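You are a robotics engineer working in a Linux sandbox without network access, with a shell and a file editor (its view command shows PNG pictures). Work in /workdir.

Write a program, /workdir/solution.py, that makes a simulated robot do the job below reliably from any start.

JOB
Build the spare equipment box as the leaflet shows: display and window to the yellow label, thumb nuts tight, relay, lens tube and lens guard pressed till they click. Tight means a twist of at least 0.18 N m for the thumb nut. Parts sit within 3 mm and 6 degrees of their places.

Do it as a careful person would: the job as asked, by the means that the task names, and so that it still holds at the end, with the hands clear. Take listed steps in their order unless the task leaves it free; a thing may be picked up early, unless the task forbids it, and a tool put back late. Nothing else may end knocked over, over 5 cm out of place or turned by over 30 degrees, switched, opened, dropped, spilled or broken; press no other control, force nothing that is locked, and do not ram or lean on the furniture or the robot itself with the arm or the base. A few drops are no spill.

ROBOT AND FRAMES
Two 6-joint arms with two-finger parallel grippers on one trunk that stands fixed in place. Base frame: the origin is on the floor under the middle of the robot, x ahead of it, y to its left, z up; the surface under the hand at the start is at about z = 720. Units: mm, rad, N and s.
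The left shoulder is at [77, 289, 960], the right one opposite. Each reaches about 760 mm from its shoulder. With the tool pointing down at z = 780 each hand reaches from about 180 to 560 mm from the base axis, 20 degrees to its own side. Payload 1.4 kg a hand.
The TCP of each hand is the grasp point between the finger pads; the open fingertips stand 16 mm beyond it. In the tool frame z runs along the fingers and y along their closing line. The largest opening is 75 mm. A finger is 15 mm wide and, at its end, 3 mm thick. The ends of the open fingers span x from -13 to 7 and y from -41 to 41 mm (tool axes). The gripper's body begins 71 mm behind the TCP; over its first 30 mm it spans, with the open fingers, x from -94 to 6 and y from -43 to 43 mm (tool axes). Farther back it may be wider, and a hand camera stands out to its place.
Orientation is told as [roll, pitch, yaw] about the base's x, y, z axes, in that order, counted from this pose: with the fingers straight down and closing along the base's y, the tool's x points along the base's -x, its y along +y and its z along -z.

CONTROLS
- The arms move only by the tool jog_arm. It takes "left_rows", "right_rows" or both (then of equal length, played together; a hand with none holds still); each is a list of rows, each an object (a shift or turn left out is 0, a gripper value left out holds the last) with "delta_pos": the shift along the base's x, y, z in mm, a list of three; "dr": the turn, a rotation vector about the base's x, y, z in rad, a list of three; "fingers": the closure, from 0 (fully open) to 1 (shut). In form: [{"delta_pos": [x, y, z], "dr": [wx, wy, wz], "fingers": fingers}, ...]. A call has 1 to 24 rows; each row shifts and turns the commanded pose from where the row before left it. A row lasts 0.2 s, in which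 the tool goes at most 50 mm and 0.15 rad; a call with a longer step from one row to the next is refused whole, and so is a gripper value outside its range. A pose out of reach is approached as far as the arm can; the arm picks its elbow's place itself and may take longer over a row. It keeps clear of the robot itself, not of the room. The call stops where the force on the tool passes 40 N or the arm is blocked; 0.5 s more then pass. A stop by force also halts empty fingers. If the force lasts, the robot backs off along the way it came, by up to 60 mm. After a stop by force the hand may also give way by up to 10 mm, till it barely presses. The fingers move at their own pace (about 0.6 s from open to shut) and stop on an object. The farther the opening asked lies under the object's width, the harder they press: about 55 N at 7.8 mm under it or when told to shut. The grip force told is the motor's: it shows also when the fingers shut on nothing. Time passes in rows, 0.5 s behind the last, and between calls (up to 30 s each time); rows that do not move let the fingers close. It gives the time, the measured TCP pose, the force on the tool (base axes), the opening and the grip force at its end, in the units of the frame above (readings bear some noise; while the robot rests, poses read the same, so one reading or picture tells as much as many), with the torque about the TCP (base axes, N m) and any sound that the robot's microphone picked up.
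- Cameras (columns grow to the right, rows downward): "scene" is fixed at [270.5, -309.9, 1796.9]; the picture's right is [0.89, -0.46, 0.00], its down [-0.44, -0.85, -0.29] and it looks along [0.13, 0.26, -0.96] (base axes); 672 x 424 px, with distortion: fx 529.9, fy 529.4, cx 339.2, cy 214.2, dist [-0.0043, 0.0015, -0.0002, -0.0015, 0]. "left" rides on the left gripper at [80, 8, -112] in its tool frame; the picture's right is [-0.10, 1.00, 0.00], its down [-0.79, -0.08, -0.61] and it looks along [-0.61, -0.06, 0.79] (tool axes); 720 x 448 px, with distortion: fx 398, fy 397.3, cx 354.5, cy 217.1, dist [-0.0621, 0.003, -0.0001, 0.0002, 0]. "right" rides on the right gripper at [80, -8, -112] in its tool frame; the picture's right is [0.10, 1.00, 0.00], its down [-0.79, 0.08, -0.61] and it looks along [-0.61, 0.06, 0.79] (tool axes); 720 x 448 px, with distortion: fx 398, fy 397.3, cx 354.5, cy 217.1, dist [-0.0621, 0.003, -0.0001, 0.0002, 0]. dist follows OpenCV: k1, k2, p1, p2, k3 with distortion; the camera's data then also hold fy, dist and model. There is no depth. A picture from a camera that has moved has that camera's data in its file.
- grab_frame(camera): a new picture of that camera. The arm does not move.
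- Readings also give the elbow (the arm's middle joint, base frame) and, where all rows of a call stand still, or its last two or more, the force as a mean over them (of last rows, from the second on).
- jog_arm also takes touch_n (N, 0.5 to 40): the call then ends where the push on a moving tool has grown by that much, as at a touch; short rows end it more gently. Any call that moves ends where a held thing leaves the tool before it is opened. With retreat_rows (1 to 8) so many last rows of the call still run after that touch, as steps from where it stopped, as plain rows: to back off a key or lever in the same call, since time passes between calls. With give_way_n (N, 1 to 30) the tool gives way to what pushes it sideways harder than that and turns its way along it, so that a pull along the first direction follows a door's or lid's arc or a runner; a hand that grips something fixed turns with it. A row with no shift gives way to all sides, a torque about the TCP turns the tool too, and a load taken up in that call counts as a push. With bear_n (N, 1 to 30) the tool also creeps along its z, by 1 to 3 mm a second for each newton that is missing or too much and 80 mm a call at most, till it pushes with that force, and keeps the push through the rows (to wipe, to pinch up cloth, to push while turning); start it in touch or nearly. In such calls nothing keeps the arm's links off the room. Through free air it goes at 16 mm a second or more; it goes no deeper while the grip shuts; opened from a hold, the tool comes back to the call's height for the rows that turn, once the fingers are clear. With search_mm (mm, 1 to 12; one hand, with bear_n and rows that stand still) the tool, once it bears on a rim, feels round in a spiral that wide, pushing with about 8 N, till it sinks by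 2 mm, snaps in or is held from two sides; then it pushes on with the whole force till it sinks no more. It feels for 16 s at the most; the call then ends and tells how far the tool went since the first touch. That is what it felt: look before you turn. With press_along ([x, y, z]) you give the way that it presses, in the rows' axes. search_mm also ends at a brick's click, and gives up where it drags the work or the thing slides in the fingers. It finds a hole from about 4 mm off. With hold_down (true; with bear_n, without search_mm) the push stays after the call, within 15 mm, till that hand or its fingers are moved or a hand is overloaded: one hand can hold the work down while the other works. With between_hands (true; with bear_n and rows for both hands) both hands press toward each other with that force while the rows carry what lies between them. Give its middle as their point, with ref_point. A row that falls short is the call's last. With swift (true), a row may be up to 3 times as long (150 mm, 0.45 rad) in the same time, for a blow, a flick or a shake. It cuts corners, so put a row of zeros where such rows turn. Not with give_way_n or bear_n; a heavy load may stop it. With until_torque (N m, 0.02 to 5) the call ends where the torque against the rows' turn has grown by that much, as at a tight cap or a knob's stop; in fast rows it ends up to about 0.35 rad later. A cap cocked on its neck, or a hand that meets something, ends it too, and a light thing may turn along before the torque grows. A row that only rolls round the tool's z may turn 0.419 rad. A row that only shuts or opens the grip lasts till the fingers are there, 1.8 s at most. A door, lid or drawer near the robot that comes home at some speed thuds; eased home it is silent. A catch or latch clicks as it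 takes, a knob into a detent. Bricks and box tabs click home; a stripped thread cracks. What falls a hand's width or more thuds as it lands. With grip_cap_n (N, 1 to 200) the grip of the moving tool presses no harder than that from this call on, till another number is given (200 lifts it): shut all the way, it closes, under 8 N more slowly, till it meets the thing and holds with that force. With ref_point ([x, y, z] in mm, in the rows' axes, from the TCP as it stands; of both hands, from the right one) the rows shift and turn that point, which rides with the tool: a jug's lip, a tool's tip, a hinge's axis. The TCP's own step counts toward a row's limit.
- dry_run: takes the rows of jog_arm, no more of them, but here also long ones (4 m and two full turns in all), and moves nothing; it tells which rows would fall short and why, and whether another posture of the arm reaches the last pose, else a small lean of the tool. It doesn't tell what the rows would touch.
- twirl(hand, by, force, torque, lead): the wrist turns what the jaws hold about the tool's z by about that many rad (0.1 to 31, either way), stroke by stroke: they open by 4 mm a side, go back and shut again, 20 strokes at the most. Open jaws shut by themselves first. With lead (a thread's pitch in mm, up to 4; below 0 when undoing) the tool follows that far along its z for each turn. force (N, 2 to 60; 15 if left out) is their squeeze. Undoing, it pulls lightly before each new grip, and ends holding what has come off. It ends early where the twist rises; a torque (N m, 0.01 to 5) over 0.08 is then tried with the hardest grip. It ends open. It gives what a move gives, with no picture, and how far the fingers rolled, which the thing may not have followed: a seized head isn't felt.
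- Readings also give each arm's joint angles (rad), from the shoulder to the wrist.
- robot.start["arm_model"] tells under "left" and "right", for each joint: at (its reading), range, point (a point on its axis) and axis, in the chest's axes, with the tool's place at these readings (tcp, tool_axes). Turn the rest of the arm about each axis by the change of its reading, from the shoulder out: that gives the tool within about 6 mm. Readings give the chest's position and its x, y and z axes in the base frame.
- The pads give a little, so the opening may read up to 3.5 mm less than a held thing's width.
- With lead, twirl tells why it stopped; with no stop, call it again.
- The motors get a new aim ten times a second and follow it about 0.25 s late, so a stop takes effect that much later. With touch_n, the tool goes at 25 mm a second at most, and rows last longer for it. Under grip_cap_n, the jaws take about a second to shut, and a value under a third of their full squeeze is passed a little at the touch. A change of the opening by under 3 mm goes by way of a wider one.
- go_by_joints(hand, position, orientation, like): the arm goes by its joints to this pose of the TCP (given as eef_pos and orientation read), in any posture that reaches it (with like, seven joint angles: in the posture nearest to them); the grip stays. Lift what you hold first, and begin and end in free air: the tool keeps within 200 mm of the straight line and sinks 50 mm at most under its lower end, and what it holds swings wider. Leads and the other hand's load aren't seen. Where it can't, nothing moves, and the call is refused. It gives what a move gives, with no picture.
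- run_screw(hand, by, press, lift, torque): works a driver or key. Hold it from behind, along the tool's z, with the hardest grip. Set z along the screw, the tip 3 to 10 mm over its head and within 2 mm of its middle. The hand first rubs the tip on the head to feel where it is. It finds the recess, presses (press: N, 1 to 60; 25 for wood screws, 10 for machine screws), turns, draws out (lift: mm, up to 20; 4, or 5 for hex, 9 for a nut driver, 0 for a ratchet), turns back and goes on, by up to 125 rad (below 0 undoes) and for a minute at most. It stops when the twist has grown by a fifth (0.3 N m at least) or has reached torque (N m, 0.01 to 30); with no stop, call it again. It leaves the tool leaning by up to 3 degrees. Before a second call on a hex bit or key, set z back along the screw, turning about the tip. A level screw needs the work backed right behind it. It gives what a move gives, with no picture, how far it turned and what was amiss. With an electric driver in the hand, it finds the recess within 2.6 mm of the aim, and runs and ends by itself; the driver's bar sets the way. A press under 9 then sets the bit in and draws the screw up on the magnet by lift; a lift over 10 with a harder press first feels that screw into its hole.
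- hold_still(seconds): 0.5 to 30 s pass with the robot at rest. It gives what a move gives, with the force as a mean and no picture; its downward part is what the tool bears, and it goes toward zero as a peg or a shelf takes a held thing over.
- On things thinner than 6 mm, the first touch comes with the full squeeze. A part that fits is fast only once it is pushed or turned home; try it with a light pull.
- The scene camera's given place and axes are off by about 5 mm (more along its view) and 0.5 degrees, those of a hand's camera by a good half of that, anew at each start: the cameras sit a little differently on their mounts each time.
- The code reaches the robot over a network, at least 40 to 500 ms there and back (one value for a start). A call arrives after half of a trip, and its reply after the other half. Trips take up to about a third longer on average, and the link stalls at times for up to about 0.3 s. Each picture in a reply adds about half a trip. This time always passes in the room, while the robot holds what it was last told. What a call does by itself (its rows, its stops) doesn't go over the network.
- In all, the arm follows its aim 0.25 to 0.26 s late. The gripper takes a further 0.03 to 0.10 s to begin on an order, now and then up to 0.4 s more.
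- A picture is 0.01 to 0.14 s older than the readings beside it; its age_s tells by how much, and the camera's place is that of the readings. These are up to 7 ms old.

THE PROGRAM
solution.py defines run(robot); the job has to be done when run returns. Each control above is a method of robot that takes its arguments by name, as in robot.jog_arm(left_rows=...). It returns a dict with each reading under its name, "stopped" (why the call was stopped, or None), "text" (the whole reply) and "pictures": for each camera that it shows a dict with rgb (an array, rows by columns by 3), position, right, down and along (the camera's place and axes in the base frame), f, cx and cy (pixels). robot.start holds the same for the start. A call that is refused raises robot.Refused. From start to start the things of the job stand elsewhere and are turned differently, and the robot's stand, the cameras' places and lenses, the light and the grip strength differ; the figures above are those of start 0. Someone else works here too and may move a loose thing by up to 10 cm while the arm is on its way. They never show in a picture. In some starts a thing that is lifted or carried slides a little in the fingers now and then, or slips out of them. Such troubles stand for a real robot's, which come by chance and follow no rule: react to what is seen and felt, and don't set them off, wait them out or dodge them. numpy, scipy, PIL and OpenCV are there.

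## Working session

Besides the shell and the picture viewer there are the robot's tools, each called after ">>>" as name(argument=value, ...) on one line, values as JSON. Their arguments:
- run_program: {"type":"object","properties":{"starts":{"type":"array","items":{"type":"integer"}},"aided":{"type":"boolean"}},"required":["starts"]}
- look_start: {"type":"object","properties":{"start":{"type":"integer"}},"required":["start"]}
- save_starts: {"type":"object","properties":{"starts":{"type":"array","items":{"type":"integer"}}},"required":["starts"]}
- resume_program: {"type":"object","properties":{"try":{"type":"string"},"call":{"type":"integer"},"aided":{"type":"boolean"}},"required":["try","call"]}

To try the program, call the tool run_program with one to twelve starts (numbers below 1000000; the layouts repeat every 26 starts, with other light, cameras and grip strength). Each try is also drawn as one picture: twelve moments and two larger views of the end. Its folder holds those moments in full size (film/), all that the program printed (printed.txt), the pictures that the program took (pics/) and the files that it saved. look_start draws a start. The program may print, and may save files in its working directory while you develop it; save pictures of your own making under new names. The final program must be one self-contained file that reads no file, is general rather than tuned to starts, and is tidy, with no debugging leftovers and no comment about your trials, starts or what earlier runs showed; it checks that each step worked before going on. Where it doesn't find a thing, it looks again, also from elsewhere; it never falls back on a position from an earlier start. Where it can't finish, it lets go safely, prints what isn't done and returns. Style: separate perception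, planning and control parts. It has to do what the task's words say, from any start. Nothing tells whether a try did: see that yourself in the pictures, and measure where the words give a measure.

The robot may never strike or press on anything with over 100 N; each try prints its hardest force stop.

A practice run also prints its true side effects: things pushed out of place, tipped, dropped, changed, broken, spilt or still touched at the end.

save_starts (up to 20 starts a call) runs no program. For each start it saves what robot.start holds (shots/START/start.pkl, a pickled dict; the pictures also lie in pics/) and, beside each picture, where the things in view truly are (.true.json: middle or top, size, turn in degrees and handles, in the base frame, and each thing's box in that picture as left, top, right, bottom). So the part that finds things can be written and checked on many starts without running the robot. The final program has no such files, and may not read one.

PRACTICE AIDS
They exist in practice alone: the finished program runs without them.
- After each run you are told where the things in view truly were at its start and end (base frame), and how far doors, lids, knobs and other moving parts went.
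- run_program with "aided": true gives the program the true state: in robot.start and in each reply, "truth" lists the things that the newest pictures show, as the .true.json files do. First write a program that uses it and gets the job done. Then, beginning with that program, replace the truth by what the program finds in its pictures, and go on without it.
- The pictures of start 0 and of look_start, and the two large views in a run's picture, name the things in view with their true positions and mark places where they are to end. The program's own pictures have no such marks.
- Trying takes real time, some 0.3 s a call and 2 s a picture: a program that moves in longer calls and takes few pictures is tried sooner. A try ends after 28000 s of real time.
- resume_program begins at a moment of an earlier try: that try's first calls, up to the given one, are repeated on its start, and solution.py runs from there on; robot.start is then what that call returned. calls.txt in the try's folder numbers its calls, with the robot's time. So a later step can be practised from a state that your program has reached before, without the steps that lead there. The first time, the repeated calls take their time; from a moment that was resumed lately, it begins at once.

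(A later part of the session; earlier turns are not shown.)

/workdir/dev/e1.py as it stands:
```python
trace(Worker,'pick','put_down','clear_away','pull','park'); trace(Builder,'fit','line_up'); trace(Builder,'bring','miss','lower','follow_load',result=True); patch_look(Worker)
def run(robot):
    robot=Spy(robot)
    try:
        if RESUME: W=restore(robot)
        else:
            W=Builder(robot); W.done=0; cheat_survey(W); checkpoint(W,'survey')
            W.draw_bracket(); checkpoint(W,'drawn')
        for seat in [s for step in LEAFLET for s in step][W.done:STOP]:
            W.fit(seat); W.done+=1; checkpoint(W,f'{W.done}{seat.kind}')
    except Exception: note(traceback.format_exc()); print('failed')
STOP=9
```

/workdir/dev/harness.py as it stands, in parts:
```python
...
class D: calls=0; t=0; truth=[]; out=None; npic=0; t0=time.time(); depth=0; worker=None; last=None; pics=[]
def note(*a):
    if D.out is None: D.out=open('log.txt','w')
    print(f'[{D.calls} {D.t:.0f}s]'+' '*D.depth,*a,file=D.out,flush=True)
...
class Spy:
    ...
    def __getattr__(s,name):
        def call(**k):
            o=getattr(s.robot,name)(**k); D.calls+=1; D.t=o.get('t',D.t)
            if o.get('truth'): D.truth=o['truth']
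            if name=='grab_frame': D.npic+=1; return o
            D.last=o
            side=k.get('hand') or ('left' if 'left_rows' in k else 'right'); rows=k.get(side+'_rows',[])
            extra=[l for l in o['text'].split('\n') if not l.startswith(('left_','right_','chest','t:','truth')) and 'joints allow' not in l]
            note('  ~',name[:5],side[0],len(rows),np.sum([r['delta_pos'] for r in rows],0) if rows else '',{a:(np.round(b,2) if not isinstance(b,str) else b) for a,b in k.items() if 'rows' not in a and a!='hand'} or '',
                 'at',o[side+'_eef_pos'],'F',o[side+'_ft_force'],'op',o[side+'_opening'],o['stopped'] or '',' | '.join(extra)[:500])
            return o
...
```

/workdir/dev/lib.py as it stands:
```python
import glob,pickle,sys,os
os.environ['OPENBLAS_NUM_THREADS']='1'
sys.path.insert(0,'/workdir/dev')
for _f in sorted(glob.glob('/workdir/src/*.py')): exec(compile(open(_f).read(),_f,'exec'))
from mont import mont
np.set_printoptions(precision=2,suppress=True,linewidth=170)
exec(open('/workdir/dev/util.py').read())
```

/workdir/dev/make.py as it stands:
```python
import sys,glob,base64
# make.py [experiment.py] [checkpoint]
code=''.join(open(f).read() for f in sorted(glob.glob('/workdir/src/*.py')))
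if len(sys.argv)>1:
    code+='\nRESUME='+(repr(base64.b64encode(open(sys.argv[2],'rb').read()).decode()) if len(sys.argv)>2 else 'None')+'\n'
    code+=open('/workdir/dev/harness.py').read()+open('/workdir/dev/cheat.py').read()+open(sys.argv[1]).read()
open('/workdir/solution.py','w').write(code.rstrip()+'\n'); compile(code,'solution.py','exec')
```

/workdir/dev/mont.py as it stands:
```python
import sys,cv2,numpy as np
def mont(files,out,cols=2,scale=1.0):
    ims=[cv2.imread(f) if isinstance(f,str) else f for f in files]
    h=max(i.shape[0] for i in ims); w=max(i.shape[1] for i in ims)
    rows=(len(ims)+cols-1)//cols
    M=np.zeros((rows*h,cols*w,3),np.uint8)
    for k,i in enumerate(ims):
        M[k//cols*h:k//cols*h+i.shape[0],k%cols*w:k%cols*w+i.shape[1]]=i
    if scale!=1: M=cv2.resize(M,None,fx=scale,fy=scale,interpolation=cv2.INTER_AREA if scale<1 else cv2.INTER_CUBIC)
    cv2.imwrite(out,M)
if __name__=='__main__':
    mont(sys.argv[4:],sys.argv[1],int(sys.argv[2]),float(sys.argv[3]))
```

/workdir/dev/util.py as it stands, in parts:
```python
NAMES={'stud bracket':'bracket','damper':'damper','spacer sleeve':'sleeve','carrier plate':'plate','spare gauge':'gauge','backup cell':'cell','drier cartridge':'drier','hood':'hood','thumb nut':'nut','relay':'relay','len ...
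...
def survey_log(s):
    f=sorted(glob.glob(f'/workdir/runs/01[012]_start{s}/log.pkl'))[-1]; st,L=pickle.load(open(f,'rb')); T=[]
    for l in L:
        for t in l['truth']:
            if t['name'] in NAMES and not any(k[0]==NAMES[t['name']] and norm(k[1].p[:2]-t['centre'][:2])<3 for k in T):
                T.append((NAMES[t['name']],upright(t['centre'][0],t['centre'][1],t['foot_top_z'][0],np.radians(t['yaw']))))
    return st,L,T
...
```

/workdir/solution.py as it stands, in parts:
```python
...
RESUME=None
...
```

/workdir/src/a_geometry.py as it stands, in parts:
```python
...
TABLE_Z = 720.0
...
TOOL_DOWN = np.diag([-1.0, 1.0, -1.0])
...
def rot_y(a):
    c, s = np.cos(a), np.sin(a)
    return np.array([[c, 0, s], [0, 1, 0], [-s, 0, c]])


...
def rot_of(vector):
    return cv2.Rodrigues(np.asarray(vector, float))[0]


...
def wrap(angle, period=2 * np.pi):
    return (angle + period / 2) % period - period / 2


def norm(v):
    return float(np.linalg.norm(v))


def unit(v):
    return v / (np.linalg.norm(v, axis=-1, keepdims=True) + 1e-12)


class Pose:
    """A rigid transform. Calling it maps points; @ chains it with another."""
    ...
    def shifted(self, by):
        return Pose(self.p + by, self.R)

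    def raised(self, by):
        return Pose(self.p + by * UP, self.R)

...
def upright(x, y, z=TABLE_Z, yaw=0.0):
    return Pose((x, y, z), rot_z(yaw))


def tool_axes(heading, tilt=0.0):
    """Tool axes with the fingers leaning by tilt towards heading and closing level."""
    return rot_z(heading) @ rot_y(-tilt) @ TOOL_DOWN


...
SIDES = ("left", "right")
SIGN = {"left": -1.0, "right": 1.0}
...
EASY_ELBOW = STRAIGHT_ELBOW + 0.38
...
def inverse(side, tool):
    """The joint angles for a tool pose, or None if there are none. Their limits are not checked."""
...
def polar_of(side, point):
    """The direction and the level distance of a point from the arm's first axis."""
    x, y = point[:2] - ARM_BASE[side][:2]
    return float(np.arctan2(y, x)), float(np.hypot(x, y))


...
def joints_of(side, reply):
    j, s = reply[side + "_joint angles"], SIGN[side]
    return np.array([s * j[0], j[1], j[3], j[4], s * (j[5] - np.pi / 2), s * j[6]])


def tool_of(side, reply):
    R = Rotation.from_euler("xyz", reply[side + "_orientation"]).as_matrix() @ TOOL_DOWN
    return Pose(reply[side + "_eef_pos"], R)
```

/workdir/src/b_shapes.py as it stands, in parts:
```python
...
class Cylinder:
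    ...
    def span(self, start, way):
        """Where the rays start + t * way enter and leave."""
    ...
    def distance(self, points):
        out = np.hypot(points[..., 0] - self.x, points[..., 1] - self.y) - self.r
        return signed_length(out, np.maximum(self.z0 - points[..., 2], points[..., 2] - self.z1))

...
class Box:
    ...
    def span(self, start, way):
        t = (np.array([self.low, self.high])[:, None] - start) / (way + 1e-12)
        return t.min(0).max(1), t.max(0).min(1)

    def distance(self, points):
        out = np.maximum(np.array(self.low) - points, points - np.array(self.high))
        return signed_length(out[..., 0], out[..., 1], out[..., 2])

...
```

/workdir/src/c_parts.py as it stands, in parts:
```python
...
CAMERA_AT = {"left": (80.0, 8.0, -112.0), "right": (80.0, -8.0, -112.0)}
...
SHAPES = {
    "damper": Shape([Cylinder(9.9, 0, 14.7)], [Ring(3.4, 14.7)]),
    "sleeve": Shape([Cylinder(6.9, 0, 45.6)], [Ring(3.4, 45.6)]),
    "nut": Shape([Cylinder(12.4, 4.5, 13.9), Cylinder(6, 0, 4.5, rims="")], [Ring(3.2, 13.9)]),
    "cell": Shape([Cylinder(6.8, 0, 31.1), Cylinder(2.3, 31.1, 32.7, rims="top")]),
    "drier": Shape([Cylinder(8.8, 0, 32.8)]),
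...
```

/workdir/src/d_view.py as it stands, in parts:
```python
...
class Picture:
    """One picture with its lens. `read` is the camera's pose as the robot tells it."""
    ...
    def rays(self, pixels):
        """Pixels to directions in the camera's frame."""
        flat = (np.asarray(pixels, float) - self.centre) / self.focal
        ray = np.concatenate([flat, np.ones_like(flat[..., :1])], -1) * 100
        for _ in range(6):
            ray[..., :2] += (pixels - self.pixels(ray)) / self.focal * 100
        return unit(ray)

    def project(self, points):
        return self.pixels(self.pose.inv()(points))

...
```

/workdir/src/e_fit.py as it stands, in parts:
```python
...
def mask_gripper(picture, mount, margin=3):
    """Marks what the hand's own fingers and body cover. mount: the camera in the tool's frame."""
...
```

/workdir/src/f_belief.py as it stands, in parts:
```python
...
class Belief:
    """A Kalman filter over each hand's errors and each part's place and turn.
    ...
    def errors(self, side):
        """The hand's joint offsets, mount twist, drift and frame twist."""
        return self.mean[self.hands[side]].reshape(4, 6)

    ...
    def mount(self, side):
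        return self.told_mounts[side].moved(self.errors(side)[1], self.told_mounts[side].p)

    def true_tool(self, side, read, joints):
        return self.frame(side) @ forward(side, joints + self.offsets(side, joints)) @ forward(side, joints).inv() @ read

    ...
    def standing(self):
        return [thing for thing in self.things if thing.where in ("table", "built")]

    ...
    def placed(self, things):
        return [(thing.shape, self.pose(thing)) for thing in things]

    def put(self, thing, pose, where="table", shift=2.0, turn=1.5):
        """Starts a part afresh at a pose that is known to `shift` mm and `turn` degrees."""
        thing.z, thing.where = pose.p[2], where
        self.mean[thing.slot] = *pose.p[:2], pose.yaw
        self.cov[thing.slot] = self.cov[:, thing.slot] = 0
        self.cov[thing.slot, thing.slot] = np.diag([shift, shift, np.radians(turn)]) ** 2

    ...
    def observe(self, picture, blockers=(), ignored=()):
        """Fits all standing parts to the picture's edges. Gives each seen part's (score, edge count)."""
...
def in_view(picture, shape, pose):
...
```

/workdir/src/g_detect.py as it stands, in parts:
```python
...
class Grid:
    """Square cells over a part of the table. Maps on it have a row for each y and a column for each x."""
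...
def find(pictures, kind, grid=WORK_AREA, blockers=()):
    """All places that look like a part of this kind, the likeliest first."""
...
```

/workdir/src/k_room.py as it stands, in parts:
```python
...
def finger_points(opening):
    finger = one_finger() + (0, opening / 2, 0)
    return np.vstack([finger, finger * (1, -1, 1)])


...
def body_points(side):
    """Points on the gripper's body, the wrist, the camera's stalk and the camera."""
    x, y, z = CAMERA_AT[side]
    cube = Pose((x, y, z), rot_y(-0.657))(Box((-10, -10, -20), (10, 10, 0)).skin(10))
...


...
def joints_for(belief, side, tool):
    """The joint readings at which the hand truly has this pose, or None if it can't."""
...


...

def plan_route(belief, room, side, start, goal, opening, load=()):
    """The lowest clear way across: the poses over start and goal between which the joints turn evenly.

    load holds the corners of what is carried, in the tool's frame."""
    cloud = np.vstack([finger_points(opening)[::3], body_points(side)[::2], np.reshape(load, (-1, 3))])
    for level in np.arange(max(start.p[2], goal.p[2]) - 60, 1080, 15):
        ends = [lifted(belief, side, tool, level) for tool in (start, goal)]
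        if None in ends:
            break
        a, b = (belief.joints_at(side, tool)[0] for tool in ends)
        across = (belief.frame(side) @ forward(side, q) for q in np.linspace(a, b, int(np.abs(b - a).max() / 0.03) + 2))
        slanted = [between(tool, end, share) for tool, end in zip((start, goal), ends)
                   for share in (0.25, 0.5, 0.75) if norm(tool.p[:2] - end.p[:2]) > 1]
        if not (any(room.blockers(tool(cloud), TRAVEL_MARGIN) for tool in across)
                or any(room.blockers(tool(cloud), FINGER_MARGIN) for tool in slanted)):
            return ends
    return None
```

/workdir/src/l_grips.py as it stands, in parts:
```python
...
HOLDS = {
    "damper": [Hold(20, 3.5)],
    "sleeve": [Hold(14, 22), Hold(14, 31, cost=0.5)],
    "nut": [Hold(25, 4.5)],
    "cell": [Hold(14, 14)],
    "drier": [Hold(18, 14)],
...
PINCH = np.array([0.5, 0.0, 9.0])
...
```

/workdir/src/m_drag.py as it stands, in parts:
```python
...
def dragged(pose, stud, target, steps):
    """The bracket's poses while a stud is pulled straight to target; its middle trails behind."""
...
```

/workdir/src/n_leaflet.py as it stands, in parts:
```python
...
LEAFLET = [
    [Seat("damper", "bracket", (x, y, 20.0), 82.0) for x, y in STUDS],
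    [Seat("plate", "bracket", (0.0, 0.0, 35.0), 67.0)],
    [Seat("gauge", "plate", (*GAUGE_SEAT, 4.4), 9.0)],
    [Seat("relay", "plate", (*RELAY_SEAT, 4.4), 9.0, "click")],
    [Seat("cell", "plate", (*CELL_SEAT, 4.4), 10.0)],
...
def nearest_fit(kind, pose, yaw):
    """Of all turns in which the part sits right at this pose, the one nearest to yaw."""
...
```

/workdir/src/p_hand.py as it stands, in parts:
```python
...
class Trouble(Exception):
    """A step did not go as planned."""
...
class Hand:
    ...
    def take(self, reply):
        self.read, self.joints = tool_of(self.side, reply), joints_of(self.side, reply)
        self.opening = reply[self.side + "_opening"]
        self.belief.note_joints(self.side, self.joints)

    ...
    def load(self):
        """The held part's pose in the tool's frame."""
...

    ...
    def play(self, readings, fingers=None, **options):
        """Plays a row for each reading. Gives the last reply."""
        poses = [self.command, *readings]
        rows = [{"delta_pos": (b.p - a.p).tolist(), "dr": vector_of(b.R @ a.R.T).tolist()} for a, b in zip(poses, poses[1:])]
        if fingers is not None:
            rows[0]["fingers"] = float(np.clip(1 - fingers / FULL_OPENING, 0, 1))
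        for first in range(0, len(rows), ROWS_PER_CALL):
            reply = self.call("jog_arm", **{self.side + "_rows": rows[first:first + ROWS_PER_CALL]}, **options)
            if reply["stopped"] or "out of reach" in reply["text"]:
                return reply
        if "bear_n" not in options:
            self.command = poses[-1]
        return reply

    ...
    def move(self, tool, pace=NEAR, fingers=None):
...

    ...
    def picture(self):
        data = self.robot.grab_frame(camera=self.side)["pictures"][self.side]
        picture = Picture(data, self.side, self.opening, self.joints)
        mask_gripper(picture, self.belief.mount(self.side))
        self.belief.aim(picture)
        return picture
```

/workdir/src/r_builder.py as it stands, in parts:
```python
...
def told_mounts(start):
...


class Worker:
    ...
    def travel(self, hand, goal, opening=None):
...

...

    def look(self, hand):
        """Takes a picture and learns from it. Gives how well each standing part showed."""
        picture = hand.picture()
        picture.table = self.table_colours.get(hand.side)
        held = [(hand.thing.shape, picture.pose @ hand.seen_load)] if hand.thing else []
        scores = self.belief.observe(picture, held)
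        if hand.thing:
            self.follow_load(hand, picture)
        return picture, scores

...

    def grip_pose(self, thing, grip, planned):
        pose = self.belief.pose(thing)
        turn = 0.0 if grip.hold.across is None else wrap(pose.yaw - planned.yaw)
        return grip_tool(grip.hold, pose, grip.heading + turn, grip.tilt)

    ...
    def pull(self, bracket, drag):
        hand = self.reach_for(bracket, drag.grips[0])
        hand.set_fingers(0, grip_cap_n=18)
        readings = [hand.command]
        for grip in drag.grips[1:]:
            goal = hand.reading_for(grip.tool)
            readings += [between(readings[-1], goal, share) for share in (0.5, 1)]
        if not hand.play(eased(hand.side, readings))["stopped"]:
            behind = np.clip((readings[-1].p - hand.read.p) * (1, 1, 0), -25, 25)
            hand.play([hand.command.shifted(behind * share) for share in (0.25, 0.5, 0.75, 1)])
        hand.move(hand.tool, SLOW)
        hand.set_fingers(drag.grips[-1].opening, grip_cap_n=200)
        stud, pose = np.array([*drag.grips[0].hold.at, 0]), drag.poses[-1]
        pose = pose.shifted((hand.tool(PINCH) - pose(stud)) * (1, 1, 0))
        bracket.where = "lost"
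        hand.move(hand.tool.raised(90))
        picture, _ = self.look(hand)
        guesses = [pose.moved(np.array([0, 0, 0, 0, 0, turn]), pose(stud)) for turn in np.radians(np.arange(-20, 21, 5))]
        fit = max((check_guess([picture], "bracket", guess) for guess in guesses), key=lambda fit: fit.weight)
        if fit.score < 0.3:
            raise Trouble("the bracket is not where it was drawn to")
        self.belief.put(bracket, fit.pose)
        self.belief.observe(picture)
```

```bash
cd /workdir; tail -8 runs/018_start28/log.txt; cat dev/t10.py
```

```text
  File "solution.py", line 1603, in glide
    reply = self.play(eased(self.side, [self.command, *readings]), fingers)
                      ~~~~~^^^^^^^^^^^^^^^^^^^^^^^^^^^^^^^^^^^^^^
  File "solution.py", line 1537, in eased
    return rows + rows[-1:] * 2 * (min(elbows[-6:]) < EASY_ELBOW)
                  ~~~~~~~~~~~~~~^~~~~~~~~~~~~~~~~~~~~~~~~~~~~~~~~
TypeError: can't multiply sequence by non-int of type 'numpy.bool'

exec(open('/workdir/dev/lib.py').read())
exec(open('/workdir/dev/harness.py').read()); exec(open('/workdir/dev/cheat.py').read())
cl=stub_clutter()
for s in map(int,sys.argv[1:]):
    st,L,T=survey_log(s); B=Belief(told_mounts(st)); B.mean[:48]=pickle.load(open(f'/workdir/dev/cache/true{s}.pkl','rb'))[1][:48]
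    for n,p in T: B.put([t for t in B.of_kind(n) if t.where=='lost'][0],p)
    room=lambda w:Room(cl,{t:B.pose(t) for t in B.standing() if t is not w})
    br=B.of_kind('bracket')[0]; t0=time.time(); d=plan_drag(B,room(br),br)
    print(s,len(T),short(d),round(time.time()-t0,1))
    bad=[]
    for t in B.standing():
        if t is br: continue
        g=grips_at(B,room(t),t,B.pose(t))
        if not g or g[0].blockers: bad.append((short(t),B.pose(t).p.round(),short(g[0]) if g else None))
    for b in bad: print('    ',*b)
```

```bash
cd /workdir; sed -i 's/    return rows + rows\[-1:\] \* 2 \* (min(elbows\[-6:\]) < EASY_ELBOW)/    return rows + rows[-1:] * (2 if min(elbows[-6:]) < EASY_ELBOW else 0)/' src/p_hand.py
cat > dev/mock.py <<'E'
# kinematic stand-in for the robot with a flat-colour ray caster; only for exercising code paths
COL={'damper':(28,28,30),'sleeve':(190,195,200),'nut':(170,135,40),'cell':(30,130,60),'drier':(70,100,135),'relay':(215,110,35),'tube':(170,40,40),'guard':(215,180,25),
     'gauge':(175,178,182),'plate':(20,80,175),'bracket':(150,152,156),'hood':(165,167,172),'junk':(150,110,70)}
class MockRefused(Exception): pass
class Mock:
    Refused=MockRefused
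    def __init__(s,start,things,mean,seed=0,junk=()):
        s.start=start; s.B=Belief(told_mounts(start)); s.B.mean[:48]=mean[:48]; s.rng=np.random.default_rng(seed)
        for side in SIDES: s.B.errors(side)[2]=0
        s.things=[[k,p,None] for k,p in things]; s.junk=list(junk); s.t=0.; s.cmd={d:tool_of(d,start) for d in SIDES}; s.read=dict(s.cmd); s.open={d:75. for d in SIDES}; s.held={d:None for d in SIDES}
        s.rays={}; s.events=[]; s.hook=None; s.turned={}
    def true(s,side,read=None):
        read=read or s.read[side]; return s.B.true_tool(side,read,inverse(side,read))
    def reply(s,text='',stopped=None):
        o={'t':s.t,'stopped':stopped,'text':text,'pictures':{}}
        for d in SIDES:
            r=s.read[d]; q=inverse(d,r); g=SIGN[d]
            o.update({d+'_eef_pos':r.p.round(1).tolist(),d+'_orientation':Rotation.from_matrix(r.R@TOOL_DOWN).as_euler('xyz').tolist(),d+'_ft_force':[0,0,0],d+'_moment':[0,0,0],d+'_opening':s.open[d],d+'_grip_force':0,
                      d+'_joint angles':[g*q[0],q[1],0,q[2],q[3],g*q[4]+np.pi/2,g*q[5]]})
        return o
    def seat_under(s,th):
        k,p,_=th
        for seat in [x for step in LEAFLET for x in step if x.kind==k]:
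            base=[t for t in s.things if t[0]==seat.base][0]
            if base[0]=='bracket' or base[2]:
                g=nearest_fit(k,base[1]@Pose(seat.at),p.yaw)
                if norm(g.p[:2]-p.p[:2])<9 and p.p[2]>g.p[2]-15: return seat,g
        return None,None
    def floor(s,th):
        seat,g=s.seat_under(th)
        if seat is None: return TABLE_Z
        inside=norm(g.p[:2]-th[1].p[:2])<1.0 or th[1].p[2]<g.p[2]+seat.entry-1
        return g.p[2]+(seat.entry if not inside else seat.entry-3 if seat.finish=='screw' and not s.turned.get(id(th)) else 0)
    def goto(s,d,read):
        h=s.held[d]
        if h and h[0][0]=='bracket':
            a,b=s.true(d)(PINCH),s.true(d,read)(PINCH); ps=dragged(h[0][1],h[1],h[0][1]((*h[1],0))[:2]+(b-a)[:2],2)
            if ps: h[0][1]=ps[-1]
        elif h:
            f=s.floor(h[0]); p=s.true(d,read)@h[1]
            if p.p[2]<f: read=read.raised(f-p.p[2]); p=s.true(d,read)@h[1]
            h[0][1]=p
        s.read[d]=read; s.collide(d)
    def collide(s,d):
        T=s.true(d); pts=T(np.vstack([finger_points(s.open[d])[::2],body_points(d)[::3]])); h=s.held[d]
        for th in s.things:
            if (h and th is h[0]) or norm(th[1].p[:2]-T.p[:2])>260: continue
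            if SHAPES[th[0]].distance(th[1].inv()(pts)).min()<-1.2: s.event(f'HIT {d} {th[0]}')
            if h and h[0][0]!='bracket' and not th[2] and th[0]!='bracket' and SHAPES[th[0]].distance(th[1].inv()(h[0][1](SHAPES[h[0][0]].skin))).min()<-1: s.event(f'LOAD {h[0][0]} HITS {th[0]}')
            if h and h[0][0]=='bracket' and SHAPES['bracket'].distance(h[0][1].inv()(th[1](SHAPES[th[0]].skin))).min()<-1: s.event(f'BRACKET HITS {th[0]}')
        if pts[:,2].min()<TABLE_Z-1: s.event(f'HIT {d} table')
    def event(s,e):
        if not s.events or s.events[-1][1]!=e or s.t-s.events[-1][0]>5: s.events.append((round(s.t),e)); note('EVENT',e)
    def drop(s,d):
        th=s.held[d][0]; s.held[d]=None
        if th[0]!='bracket':
            seat,g=s.seat_under(th)
            if seat and s.floor(th)<g.p[2]+seat.entry-1: th[1],th[2]=g.raised(s.floor(th)-g.p[2]),seat
            else:
                if th[1].p[2]>TABLE_Z+6: s.event(f'DROP {th[0]} {th[1].p[2]-TABLE_Z:.0f}')
                th[1],th[2]=upright(*th[1].p[:2],yaw=th[1].yaw),None
    def fingers(s,d,want):
        if s.held[d]:
            if want>s.open[d]+1.5: s.drop(d); s.open[d]=want
            return
        T=s.true(d); c=T(PINCH)
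        if want<s.open[d]:
            for th in s.things:
                for hold in HOLDS[th[0]]:
                    l=th[1].inv()(c)-(*hold.at,0); ok=hold.across is None or abs(np.sin(np.arctan2(T.R[1,1],T.R[0,1])-th[1].yaw-hold.across))<0.3
                    if ok and norm(l[:2])<7 and hold.floor<l[2]<hold.floor+25 and want<hold.width<s.open[d]+1:
                        if th[0]!='bracket': th[1]=th[1].shifted(T.R[:,1]*((c-th[1]((*hold.at,0)))@T.R[:,1])*(1,1,0))
                        s.held[d]=(th,hold.at if th[0]=='bracket' else T.inv()@th[1]); s.open[d]=hold.width-1.3; return
        s.open[d]=want
    def jog_arm(s,left_rows=None,right_rows=None,bear_n=None,search_mm=None,**k):
        text=''
        for d,rows in (('left',left_rows),('right',right_rows)):
            assert rows is None or 1<=len(rows)<=24
            for n,r in enumerate(rows or ()):
                dp,dr=np.array(r.get('delta_pos',(0,0,0)),float),np.array(r.get('dr',(0,0,0)),float)
                if norm(dp)>50 or norm(dr)>(0.419 if abs(unit(dr)@s.cmd[d].R[:,2])>0.99 else 0.15): raise MockRefused(f'row too long {dp} {dr}')
                if 'fingers' in r: s.fingers(d,75*(1-r['fingers']))
                c=Pose(s.cmd[d].p+dp,rot_of(dr)@s.cmd[d].R); q=inverse(d,c); s.t+=0.2
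                if q is None or abs(q[3])>1.5 or abs(q[5])>2.06: s.cmd[d]=s.read[d]; s.event('out of reach'); return s.reply('out of reach')
                s.cmd[d]=c; s.goto(d,c.shifted(s.rng.normal(size=3)*0.4) if norm(dp)>0 else s.read[d])
                if s.hook: s.hook(s,d)
            if rows and bear_n and s.held[d]:
                th=s.held[d][0]; seat,g=s.seat_under(th)
                if search_mm and seat and norm(g.p[:2]-th[1].p[:2])<search_mm: s.goto(d,s.read[d].shifted((g.p-th[1].p)*(1,1,0)))
                s.goto(d,s.read[d].raised(-80)); s.cmd[d]=s.read[d]; text='sound: a click' if seat and seat.finish=='click' else ''
        s.t+=0.7; return s.reply(text)
    def twirl(s,hand,by,**k):
        s.t+=20
        if s.held[hand]: s.turned[id(s.held[hand][0])]=1; s.goto(hand,s.read[hand].raised(-20)); s.drop(hand)
        s.open[hand]=33; s.cmd[hand]=s.read[hand]; return s.reply('the twist rose')
    def hold_still(s,seconds): s.t+=seconds; return s.reply()
    def grab_frame(s,camera):
        s.t+=0.3; data=dict(s.start['pictures'][camera]); P=Picture(data,camera)
        if camera!='scene':
            c=s.read[camera]@s.B.told_mounts[camera]; data.update(position=c.p,right=c.R[:,0],down=c.R[:,1],along=c.R[:,2]); P.pose=s.true(camera)@s.B.mount(camera)
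        h,w=P.rgb.shape[:2]
        if camera not in s.rays: s.rays[camera]=P.rays(np.stack(np.meshgrid(np.arange(w),np.arange(h)),-1).astype(float)).astype(np.float32)
        im=np.empty((h,w,3),np.float32); im[:]=(98,128,108); depth=np.full((h,w),1e9,np.float32); R=s.rays[camera]
        for shape,pose,kind in [(SHAPES[k],p,k) for k,p,_ in s.things]+s.junk:
            if not in_view(P,shape,pose): continue
            cam=pose.inv()@P.pose
            for n,(solid,hull) in enumerate(zip(shape.solids,shape.hulls)):
                u=P.project(pose(hull)); x0,y0=np.maximum(u.min(0)-3,0).astype(int); x1,y1=np.minimum(u.max(0)+4,(w,h)).astype(int)
                if x1<=x0 or y1<=y0: continue
                way=R[y0:y1,x0:x1].reshape(-1,3)@cam.R.T; a,b=solid.span(cam.p,way); X=cam.p+way*a[:,None]; top=X[:,2]>hull[:,2].max()-0.02
                shade=np.where(top,1.15,0.62 if isinstance(solid,Cylinder) else np.where(np.abs(np.abs(X[:,0]-hull[:,0].mean())-np.ptp(hull[:,0])/2)<0.02,0.55,0.8))*(0.55 if n and kind in('plate','bracket') else 0.2 if n and kind=='hood' else 1)
                col=shade[:,None]*np.array(COL[kind])
                if kind=='drier': col[top]=(215,215,215)
                if kind=='gauge' and n: col=shade[:,None]*np.array(COL['tube'])
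                for m in shape.marks:
                    if isinstance(m,Ring): col[top&(np.abs(X[:,2]-m.z)<0.1)&(np.hypot(X[:,0]-m.x,X[:,1]-m.y)<m.r)]*=0.3
                front=~top&(X[:,1]<hull[:,1].min()+0.02)&(np.abs(X[:,0])<25)&(n==0)
                if kind=='bracket': col[front&(X[:,2]>5)&(X[:,2]<16)]=(150,125,25)
                if kind=='gauge': col[front&(X[:,2]>10)&(X[:,2]<30)]=(20,25,25)
                ok=((a<b)&(a>5)).reshape(y1-y0,-1)&(a.reshape(y1-y0,-1)<depth[y0:y1,x0:x1])
                depth[y0:y1,x0:x1][ok]=a.reshape(ok.shape)[ok]; im[y0:y1,x0:x1][ok]=col.reshape(*ok.shape,3)[ok]
        if camera!='scene':
            P.opening=s.open[camera]; mask_gripper(P,s.B.mount(camera),0); im[P.free==0]=25
        data['rgb']=np.clip(cv2.GaussianBlur(im,(0,0),0.8),0,255).astype(np.uint8); o=s.reply(); o['pictures']={camera:data}
        inv={v:k for k,v in NAMES.items()}
        o['truth']=[dict(name=inv[k],centre=p(SHAPES[k].middle*(0,0,1)).round(1).tolist(),foot_top_z=[round(p.p[2],1),round(p.p[2]+SHAPES[k].height,1)],yaw=round(np.degrees(p.yaw),1),tilt=round(np.degrees(p.lean))) for k,p,_ in s.things]
        return o
def mock_for(n,seed=0):
    st,L,T=survey_log(n); f=f'/workdir/dev/cache/full{n}.pkl'
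    if os.path.exists(f): T=[(k,Pose(p,R)) for k,p,R in pickle.load(open(f,'rb'))]
    return Mock(st,T,pickle.load(open(f'/workdir/dev/cache/true{n}.pkl','rb'))[1],seed)
E
cat > dev/m.py <<'E'
# m.py experiment start... : runs the experiment on the mock; logs in /tmp/mock/N
exec(open('/workdir/dev/lib.py').read()); RESUME=None
for f in ('harness','cheat','mock'): exec(compile(open(f'/workdir/dev/{f}.py').read(),f,'exec'))
exec(compile(open(sys.argv[1]).read(),sys.argv[1],'exec')); STOP=99
import shutil
for n in map(int,sys.argv[2:]):
    shutil.rmtree(f'/tmp/mock/{n}',ignore_errors=True); os.makedirs(f'/tmp/mock/{n}'); os.chdir(f'/tmp/mock/{n}'); D.out=None; D.calls=D.npic=D.depth=0; t0=time.process_time()
    M=mock_for(n); run(M)
    print(n,'built',sum(bool(t[2]) for t in M.things),'t',round(M.t),'calls',D.calls,'pics',D.npic,'cpu',round(time.process_time()-t0),M.events[:8],flush=True)
E
(python dev/m.py dev/e1.py 28 &  python dev/m.py dev/e1.py 51; wait); tail -5 /tmp/mock/28/log.txt;  tail -5 /tmp/mock/51/log.txt
```

```text
failed
51 built 0 t 404 calls 281 pics 105 cpu 72 [(314, 'HIT right bracket'), (344, 'HIT left bracket'), (349, 'DROP damper 16'), (374, 'DROP damper 17'), (396, 'HIT left bracket'), (400, 'DROP damper 16'), (401, 'HIT left bracket')]
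failed
28 built 19 t 932 calls 643 pics 259 cpu 168 []
  File "harness", line 45, in g
  File "/workdir/src/s_steps.py", line 21, in bring
    raise Trouble(f"no {seat.kind} is at hand")
Trouble: no guard is at hand

  File "harness", line 45, in g
  File "/workdir/src/s_steps.py", line 29, in bring
    raise Trouble(f"the {seat.kind} is out of reach")
Trouble: the damper is out of reach
```

```bash
cd /workdir; grep -v "~\|follow_load\|-> Fit\|held P" /tmp/mock/51/log.txt | cut -c1-220 | awk '/fit Seat/{f++} f>=2' | head -70
```

```text
[239 353s] fit Seat(damper (58.0, 40.0, 20.0))
[239 353s]  bring Seat(damper (58.0, 40.0, 20.0))
[239 353s]   -> M(damper#2 G(left w20 t0 h-33 o40 c0.0 at[434.  60. 740.] ) -> P([253.5  49.1 740. ] y82) h-52)
[239 353s]  pick damper#2 G(left w20 t0 h-33 o40 c0.0 at[434.  60. 740.] )
[241 356s]     look damper#2:0.91/74[-0. -0.] damper#4:0.99/8[-0.1 -0. ] damper#3:0.90/67[-0. -0.] bracket#0:0.63/38[-6.6  6.8] | low:  tool [434.6  59.7 785.6]
[243 358s]     look damper#2:0.91/80[-0. -0.] damper#4:0.90/27[-0.1 -0. ] damper#3:0.91/74[-0. -0.] bracket#0:0.60/32[-6.6  6.8] | low:  tool [434.7  59.  754.8]
[245 359s]     look damper#2:0.91/84[-0. -0.] damper#4:0.92/38[-0.1 -0. ] damper#3:0.91/76[-0. -0.] bracket#0:0.66/29[-6.8  5.9] | low:  tool [434.9  59.3 739.3]
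[247 361s]     look damper#2:0.93/45[-0.  0.] damper#4:0.92/38[-0.1 -0. ] damper#3:0.91/76[-0.1 -0. ] bracket#0:0.68/29[-6.9  5.8] | low:  tool [434.9  59.3 739.3]
[250 366s]    look bracket#0:0.37/262[-6.6  5.4] damper#1:0.06/46[ 1.  -0.2] nut#19:0.96/2[-0.1  0. ] damper#4:0.91/51[-0.1 -0. ] | low:  tool [255.2  48.  863.3]
[250 366s]  line_up left Seat(damper (58.0, 40.0, 20.0))
[252 367s]     look bracket#0:0.38/237[-6.6  5.3] damper#1:0.08/50[ 1.  -0.2] nut#19:0.95/9[-0.1  0. ] damper#4:0.90/51[-0.1 -0. ] | low:  tool [253.4  46.  846.5]
[252 367s]   miss left Seat(damper (58.0, 40.0, 20.0))
[252 367s]    -> [ 0.4 -0.4 87.3  0. ]
[252 367s]  lower left Seat(damper (58.0, 40.0, 20.0)) 74.00
[253 369s]   -> 74.68
[254 369s]    look bracket#0:0.39/217[-6.6  5.3] damper#1:0.10/51[ 1.  -0.2] nut#19:0.93/14[-0.1  0. ] damper#4:0.91/52[-0.1 -0. ] | low:  tool [252.7  46.3 833.9]
[254 369s]  miss left Seat(damper (58.0, 40.0, 20.0))
[254 369s]   -> [-0.3  0.  74.7  0. ]
[254 369s]  lower left Seat(damper (58.0, 40.0, 20.0)) 6 [8.00 0.02] touch_n=15
[255 372s]   -> 6.45
[255 372s]  lower left Seat(damper (58.0, 40.0, 20.0)) -4
[256 374s]   -> -3.08
[257 374s]    look bracket#0:0.33/110[-6.6  5.2] damper#1:0.06/33[ 1.  -0.3] nut#19:0.97/12[-0.1  0. ] damper#4:0.98/10[-0.1 -0. ] | low:  tool [253.8  46.7 756.1]
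[257 374s]  miss left Seat(damper (58.0, 40.0, 20.0))
[257 374s]   -> [ 0.9  0.5 -3.1  0. ]
[257 374s]  EVENT DROP damper 17
[260 378s]    look damper#2:0.02/59[-0.9 -0.5] bracket#0:0.34/255[-6.6  5.2] damper#1:0.07/50[ 1.  -0.3] nut#19:0.95/10[-0.1  0. ] | low:  tool [253.3  47.6 850.1]
[260 378s] CHECKPOINT 2damper real 69s cpu 68s pics 96
[260 378s] fit Seat(damper (-58.0, -40.0, 20.0))
[260 378s]  bring Seat(damper (-58.0, -40.0, 20.0))
[260 378s]   -> M(damper#4 G(left w20 t0 h-26 o40 c0.0 at[407. 133. 740.] ) -> P([317.4 -77.8 740. ] y83) h-101)
[260 378s]  pick damper#4 G(left w20 t0 h-26 o40 c0.0 at[407. 133. 740.] )
[262 381s]     look damper#4:0.91/74[-0.1 -0. ] nut#18:0.94/73[-0. -0.] cell#8:0.97/17[0.  0.1] bracket#0:0.62/61[-6.6  5.2] | low:  tool [408.  132.3 784.6]
[264 382s]     look damper#4:0.91/80[-0.1 -0. ] nut#18:0.96/78[-0. -0.] bracket#0:0.52/43[-6.5  5.1] plate#5:0.85/283[-0. -0.] | low:  tool [407.5 133.7 754.7]
[266 384s]     look damper#4:0.92/84[-0.1 -0. ] nut#18:0.94/82[-0. -0.] nut#19:0.97/1[-0.1  0. ] bracket#0:0.39/31[-6.5  5.1] | low:  tool [407.1 133.5 739.6]
[268 385s]     look damper#4:0.94/44[-0.1 -0.1] nut#18:0.94/82[-0. -0.] nut#19:0.97/1[-0.1  0. ] bracket#0:0.39/31[-6.5  5.1] | low:  tool [407.1 133.5 739.6]
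[271 392s]    look damper#1:0.07/52[ 1.1 -0.4] bracket#0:0.04/162[-6.6  5.1] sleeve#13:0.79/57[-0.  -0.1] gauge#6:0.91/78[ 0.  -0.1] | low:  tool [317.3 -77.  863.4]
[271 392s]  line_up left Seat(damper (-58.0, -40.0, 20.0))
[273 393s]     look damper#1:0.10/53[ 1.1 -0.4] bracket#0:0.02/143[-6.6  5.1] sleeve#13:0.78/57[-0.  -0.1] gauge#6:0.90/75[ 0.  -0.1] | low:  tool [317.5 -78.2 846.9]
[273 393s]   miss left Seat(damper (-58.0, -40.0, 20.0))
[273 393s]    -> [-0.1 -0.3 87.3  0. ]
[273 393s]  lower left Seat(damper (-58.0, -40.0, 20.0)) 74.00
[274 395s]   -> 73.38
[275 395s]    look damper#1:0.09/57[ 1.1 -0.4] bracket#0:0.01/129[-6.6  5.1] sleeve#13:0.79/59[-0.  -0.1] gauge#6:0.89/54[ 0.  -0.1] | low:  tool [318.  -77.8 833. ]
[275 395s]  miss left Seat(damper (-58.0, -40.0, 20.0))
[275 395s]   -> [ 0.5  0.2 73.4  0. ]
[275 395s]  lower left Seat(damper (-58.0, -40.0, 20.0)) 6 [8.00 0.02] touch_n=15
[275 395s]   EVENT HIT left bracket
[276 398s]   -> 6.26
[276 398s]  lower left Seat(damper (-58.0, -40.0, 20.0)) -4
[277 400s]   -> -4.07
[278 400s]    look bracket#0:0.01/120[-6.6  5.1] damper#1:0.04/71[ 1.1 -0.4] sleeve#13:0.78/59[-0.  -0.1] gauge#6:0.93/36[ 0.  -0.1] | low:  tool [317.2 -78.2 755.5]
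[278 400s]  miss left Seat(damper (-58.0, -40.0, 20.0))
[278 400s]   -> [-0.3 -0.2 -4.1  0. ]
[278 400s]  EVENT DROP damper 16
[279 401s]  EVENT HIT left bracket
[281 404s]    look damper#4:0.00/59[0.1 0.2] damper#1:0.10/53[ 1.1 -0.4] bracket#0:0.03/149[-6.6  5.1] sleeve#13:0.81/57[-0.  -0.1] | low:  tool [317.1 -79.  849.7]
[281 404s] CHECKPOINT 3damper real 73s cpu 72s pics 105
[281 404s] fit Seat(damper (58.0, -40.0, 20.0))
[281 404s]  bring Seat(damper (58.0, -40.0, 20.0))
[281 404s]   TROUBLE the damper is out of reach
[281 404s]  TROUBLE the damper is out of reach
[281 404s] Traceback (most recent call last):
  File "dev/e1.py", line 10, in run
  File "harness", line 45, in g
  File "/workdir/src/s_steps.py", line 64, in fit
    move = self.bring(seat)
  File "harness", line 45, in g
  File "/workdir/src/s_steps.py", line 29, in bring
    raise Trouble(f"the {seat.kind} is out of reach")
```

```bash
cd /workdir; cat > dev/sub.py <<'E'
def sub(f,a,b):
    f='/workdir/'+f; s=open(f).read(); assert s.count(a)==1,(f,a[:60],s.count(a)); open(f,'w').write(s.replace(a,b))
def cut(f,a,b,new=''):
    "replaces from marker a up to (not including) marker b"
    f='/workdir/'+f; s=open(f).read(); assert s.count(a)==1,(f,a,s.count(a)); i=s.index(a); j=s.index(b,i+1) if b else len(s); open(f,'w').write(s[:i]+new+s[j:])
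E
python - <<'E'
exec(open('dev/sub.py').read())
sub('src/k_room.py','''def plan_route(''','''def viewpoints(belief, point, distance=330.0):
    """Sides and tool poses from which a point on the table shows well above the fingers, the best first."""
    found = []
    for side, roll in itertools.product(SIDES, (0.0, 0.9, -0.9)):
        for tilt in np.arange(-0.15, 0.7, 0.075)[np.r_[2, 1, 0, 3:12]]:
            axes = tool_axes(polar_of(side, point)[0] + roll, tilt)
            tool = Pose(point - axes @ (CAMERA_AT[side] + distance * rot_y(-0.45)[:, 2]), axes)
            joints = joints_for(belief, side, tool)
            if joints is not None and joints[2] > EASY_ELBOW and tool.p[0] > 215 and tool.p[2] > TABLE_Z + 150:
                found.append((abs(tilt) + 0.1 * abs(roll), side, tool))
                break
    return [entry[1:] for entry in sorted(found, key=lambda entry: entry[0])]


def plan_route(''')
cut('src/r_builder.py','''        bracket.where = "lost"\n''',None,'''        self.belief.put(bracket, pose)
        hand.move(hand.tool.raised(90))
        self.seek(bracket, 50)


''')
sub('src/r_builder.py','''    def grip_pose(''','''    def seek(self, thing, radius):
        """Looks for a part round the place where it was, from several sides if need be."""
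        old, pictures = self.belief.pose(thing), []
        grid = Grid(old.p[:2] - radius - thing.shape.radius, old.p[:2] + radius + thing.shape.radius)
        for side, tool in viewpoints(self.belief, old.p)[:4]:
            self.travel(self.hands[side], tool)
            pictures.append(self.look(self.hands[side], [thing])[0])
            others = self.belief.placed([t for t in self.belief.standing() if t is not thing])
            fits = find(pictures, thing.kind, grid, others)
            if fits and fits[0].score > 0.45:
                turn = wrap(fits[0].pose.yaw - old.yaw, np.pi) if thing.kind == "bracket" else fits[0].pose.yaw - old.yaw
                self.belief.put(thing, upright(*fits[0].pose.p, old.yaw + turn))
                self.belief.observe(pictures[-1])
                return
        raise Trouble(f"the {thing.kind} is not to be found")

    def grip_pose(''')
sub('src/r_builder.py','def look(self, hand):','def look(self, hand, ignored=()):')
sub('src/r_builder.py','self.belief.observe(picture, held)','self.belief.observe(picture, held, ignored)')
sub('dev/e1.py',"'pull','park')","'pull','park','seek')")
E
(python dev/m.py dev/e1.py 34 &  python dev/m.py dev/e1.py 51; wait); tail -5 /tmp/mock/34/log.txt;  tail -5 /tmp/mock/51/log.txt; grep -A6 seek /tmp/mock/51/log.txt | cut -c1-200
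```

```text
failed
51 built 3 t 409 calls 288 pics 108 cpu 85 []
failed
34 built 9 t 543 calls 399 pics 156 cpu 107 []
  File "harness", line 45, in g
  File "/workdir/src/s_steps.py", line 21, in bring
    raise Trouble(f"no {seat.kind} is at hand")
Trouble: no tube is at hand

  File "harness", line 45, in g
  File "/workdir/src/s_steps.py", line 29, in bring
    raise Trouble(f"the {seat.kind} is out of reach")
Trouble: the damper is out of reach

[130 195s]  seek bracket#0 50
[131 198s]     ~ jog_a r 13 [-20.6  38.9  51.1]  at [342.3, -141.1, 907.5] F [0, 0, 0] op 24.999999999999993  
[132 199s]     look nut#17:0.96/53[-0.1 -0.1] sleeve#13:0.80/59[ 0.  -0.1] gauge#6:0.93/74[ 0.1 -0.1] nut#18:0.94/50[-0. -0.] | low:  tool [ 342.2 -143.3  905.5]
[132 199s] clear_away nut#19 [..]
[132 199s]  pick nut#19 G(left w25 t0 h-52 o45 c0.0 at[278.  16. 740.] )
[132 199s]   park right
[133 203s]      ~ jog_a r 17 [-128.4 -358.3   75.5]  at [215.1, -499.8, 982.7] F [0, 0, 0] op 24.999999999999993  
--
[215 317s]  seek bracket#0 50
[215 317s]   park right
[216 323s]      ~ jog_a r 24 [  25.3 -525.5  123.1]  at [258.4, -476.2, 980.3] F [0, 0, 0] op 24.999999999999993  
[217 325s]      ~ jog_a r 5 [-44.1 -22.8   2. ]  at [214.4, -498.7, 982.5] F [0, 0, 0] op 24.999999999999993  
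[218 330s]     ~ jog_a l 21 [  18.3 -449.8  -75.2]  at [237.6, 39.7, 906.5] F [0, 0, 0] op 35.0  
[219 330s]     look damper#4:0.90/47[-0.1 -0. ] damper#2:0.90/44[-0. -0.] damper#3:0.90/40[-0.1 -0. ] gauge#6:0.90/4[ 0.  -0.1] | low:  tool [235.6  35.5 905.4]
[219 330s] CHECKPOINT drawn real 68s cpu 68s pics 78
```

```bash
cd /workdir; sed -i 's/^STOP=9/STOP=20/' dev/e1.py; python dev/make.py dev/e1.py
```

```text
(no output)
```

>>> run_program(starts=[28,34], aided=true)

```text
start 28: the program ran to its end; ended at 345 s after 176 calls; force stops 0; side effects: eb damper1 is still touched; picture: runs/019_start28/film.png
truly, at the start (base frame, mm): stud bracket middle [597.0, -18.0, 771.0], turned -145.0 degrees; damper middle [323.0, 281.0, 727.0], turned 72.0 degrees; spacer sleeve middle [446.0, 238.0, 743.0], turned -166.0 degrees; damper middle [332.0, 14.0, 727.0], turned 136.0 degrees; spacer sleeve middle [483.0, 117.0, 743.0], turned -41.0 degrees; damper middle [372.0, 285.0, 727.0], turned 72.0 degrees; spacer sleeve middle [452.0, 4.0, 743.0], turned -157.0 degrees; damper middle [326.0, -100.0, 727.0], turned 75.0 degrees; spacer sleeve middle [646.0, 136.0, 743.0], turned 175.0 degrees; carrier plate middle [596.0, 250.0, 727.0], turned -94.0 degrees; spare gauge middle [596.0, -362.0, 741.0], turned -98.0 degrees; backup cell middle [537.0, 113.0, 737.0], turned 34.0 degrees; drier cartridge middle [404.0, 46.0, 737.0], turned 73.0 degrees; hood middle [572.0, -215.0, 755.0], turned -174.0 degrees; thumb nut middle [410.0, -9.0, 727.0], turned 175.0 degrees; thumb nut middle [435.0, -159.0, 727.0], turned -21.0 degrees
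truly, at the end (base frame, mm): stud bracket middle [310.0, 1.0, 771.0], turned 130.0 degrees; damper middle [315.0, -70.0, 830.0], turned 47.0 degrees; spacer sleeve middle [446.0, 238.0, 743.0], turned -166.0 degrees; damper middle [338.0, -186.0, 727.0], turned 109.0 degrees; spacer sleeve middle [483.0, 117.0, 743.0], turned -41.0 degrees; damper middle [372.0, 285.0, 727.0], turned 72.0 degrees; spacer sleeve middle [445.0, -273.0, 743.0], turned 117.0 degrees; damper middle [279.0, -141.0, 727.0], turned 74.0 degrees; spacer sleeve middle [646.0, 136.0, 743.0], turned 175.0 degrees; carrier plate middle [596.0, 250.0, 727.0], turned -94.0 degrees; spare gauge middle [596.0, -362.0, 741.0], turned -98.0 degrees; backup cell middle [537.0, 113.0, 737.0], turned 34.0 degrees; drier cartridge middle [398.0, 150.0, 737.0], turned 86.0 degrees; hood middle [572.0, -215.0, 755.0], turned -174.0 degrees; thumb nut middle [398.0, -223.0, 727.0], turned 172.0 degrees; thumb nut middle [435.0, -159.0, 727.0], turned -21.0 degrees
failed

start 34: the program ran to its end; ended at 209 s after 122 calls; force stops 0; side effects: none; picture: runs/019_start34/film.png
truly, at the start (base frame, mm): stud bracket middle [530.0, -42.0, 771.0], turned -90.0 degrees; damper middle [619.0, 88.0, 727.0], turned 91.0 degrees; spacer sleeve middle [395.0, 16.0, 743.0], turned 44.0 degrees; damper middle [392.0, -69.0, 727.0], turned -102.0 degrees; spacer sleeve middle [400.0, 270.0, 743.0], turned -139.0 degrees; damper middle [626.0, -51.0, 727.0], turned 18.0 degrees; spacer sleeve middle [468.0, 144.0, 743.0], turned 178.0 degrees; damper middle [455.0, -182.0, 727.0], turned 33.0 degrees; spacer sleeve middle [449.0, 46.0, 743.0], turned -103.0 degrees; carrier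 plate middle [603.0, 202.0, 727.0], turned -22.0 degrees; spare gauge middle [272.0, -303.0, 741.0], turned -82.0 degrees; backup cell middle [496.0, -167.0, 737.0], turned -57.0 degrees; drier cartridge middle [390.0, 228.0, 737.0], turned -18.0 degrees; hood middle [664.0, -298.0, 755.0], turned 7.0 degrees; thumb nut middle [674.0, -159.0, 727.0], turned 109.0 degrees; thumb nut middle [301.0, -380.0, 727.0], turned 97.0 degrees
truly, at the end (base frame, mm): stud bracket middle [312.0, 2.0, 771.0], turned -34.0 degrees; damper middle [619.0, 88.0, 727.0], turned 91.0 degrees; spacer sleeve middle [339.0, 184.0, 743.0], turned 61.0 degrees; damper middle [338.0, -166.0, 727.0], turned -126.0 degrees; spacer sleeve middle [400.0, 270.0, 743.0], turned -139.0 degrees; damper middle [626.0, -51.0, 727.0], turned 18.0 degrees; spacer sleeve middle [468.0, 144.0, 743.0], turned 178.0 degrees; damper middle [455.0, -182.0, 727.0], turned 33.0 degrees; spacer sleeve middle [328.0, 244.0, 743.0], turned -82.0 degrees; carrier plate middle [603.0, 202.0, 727.0], turned -22.0 degrees; spare gauge middle [272.0, -303.0, 741.0], turned -82.0 degrees; backup cell middle [496.0, -167.0, 737.0], turned -57.0 degrees; drier cartridge middle [390.0, 228.0, 737.0], turned -18.0 degrees; hood middle [664.0, -298.0, 755.0], turned 7.0 degrees; thumb nut middle [674.0, -159.0, 727.0], turned 109.0 degrees; thumb nut middle [465.0, -474.0, 727.0], turned -30.0 degrees
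failed
```

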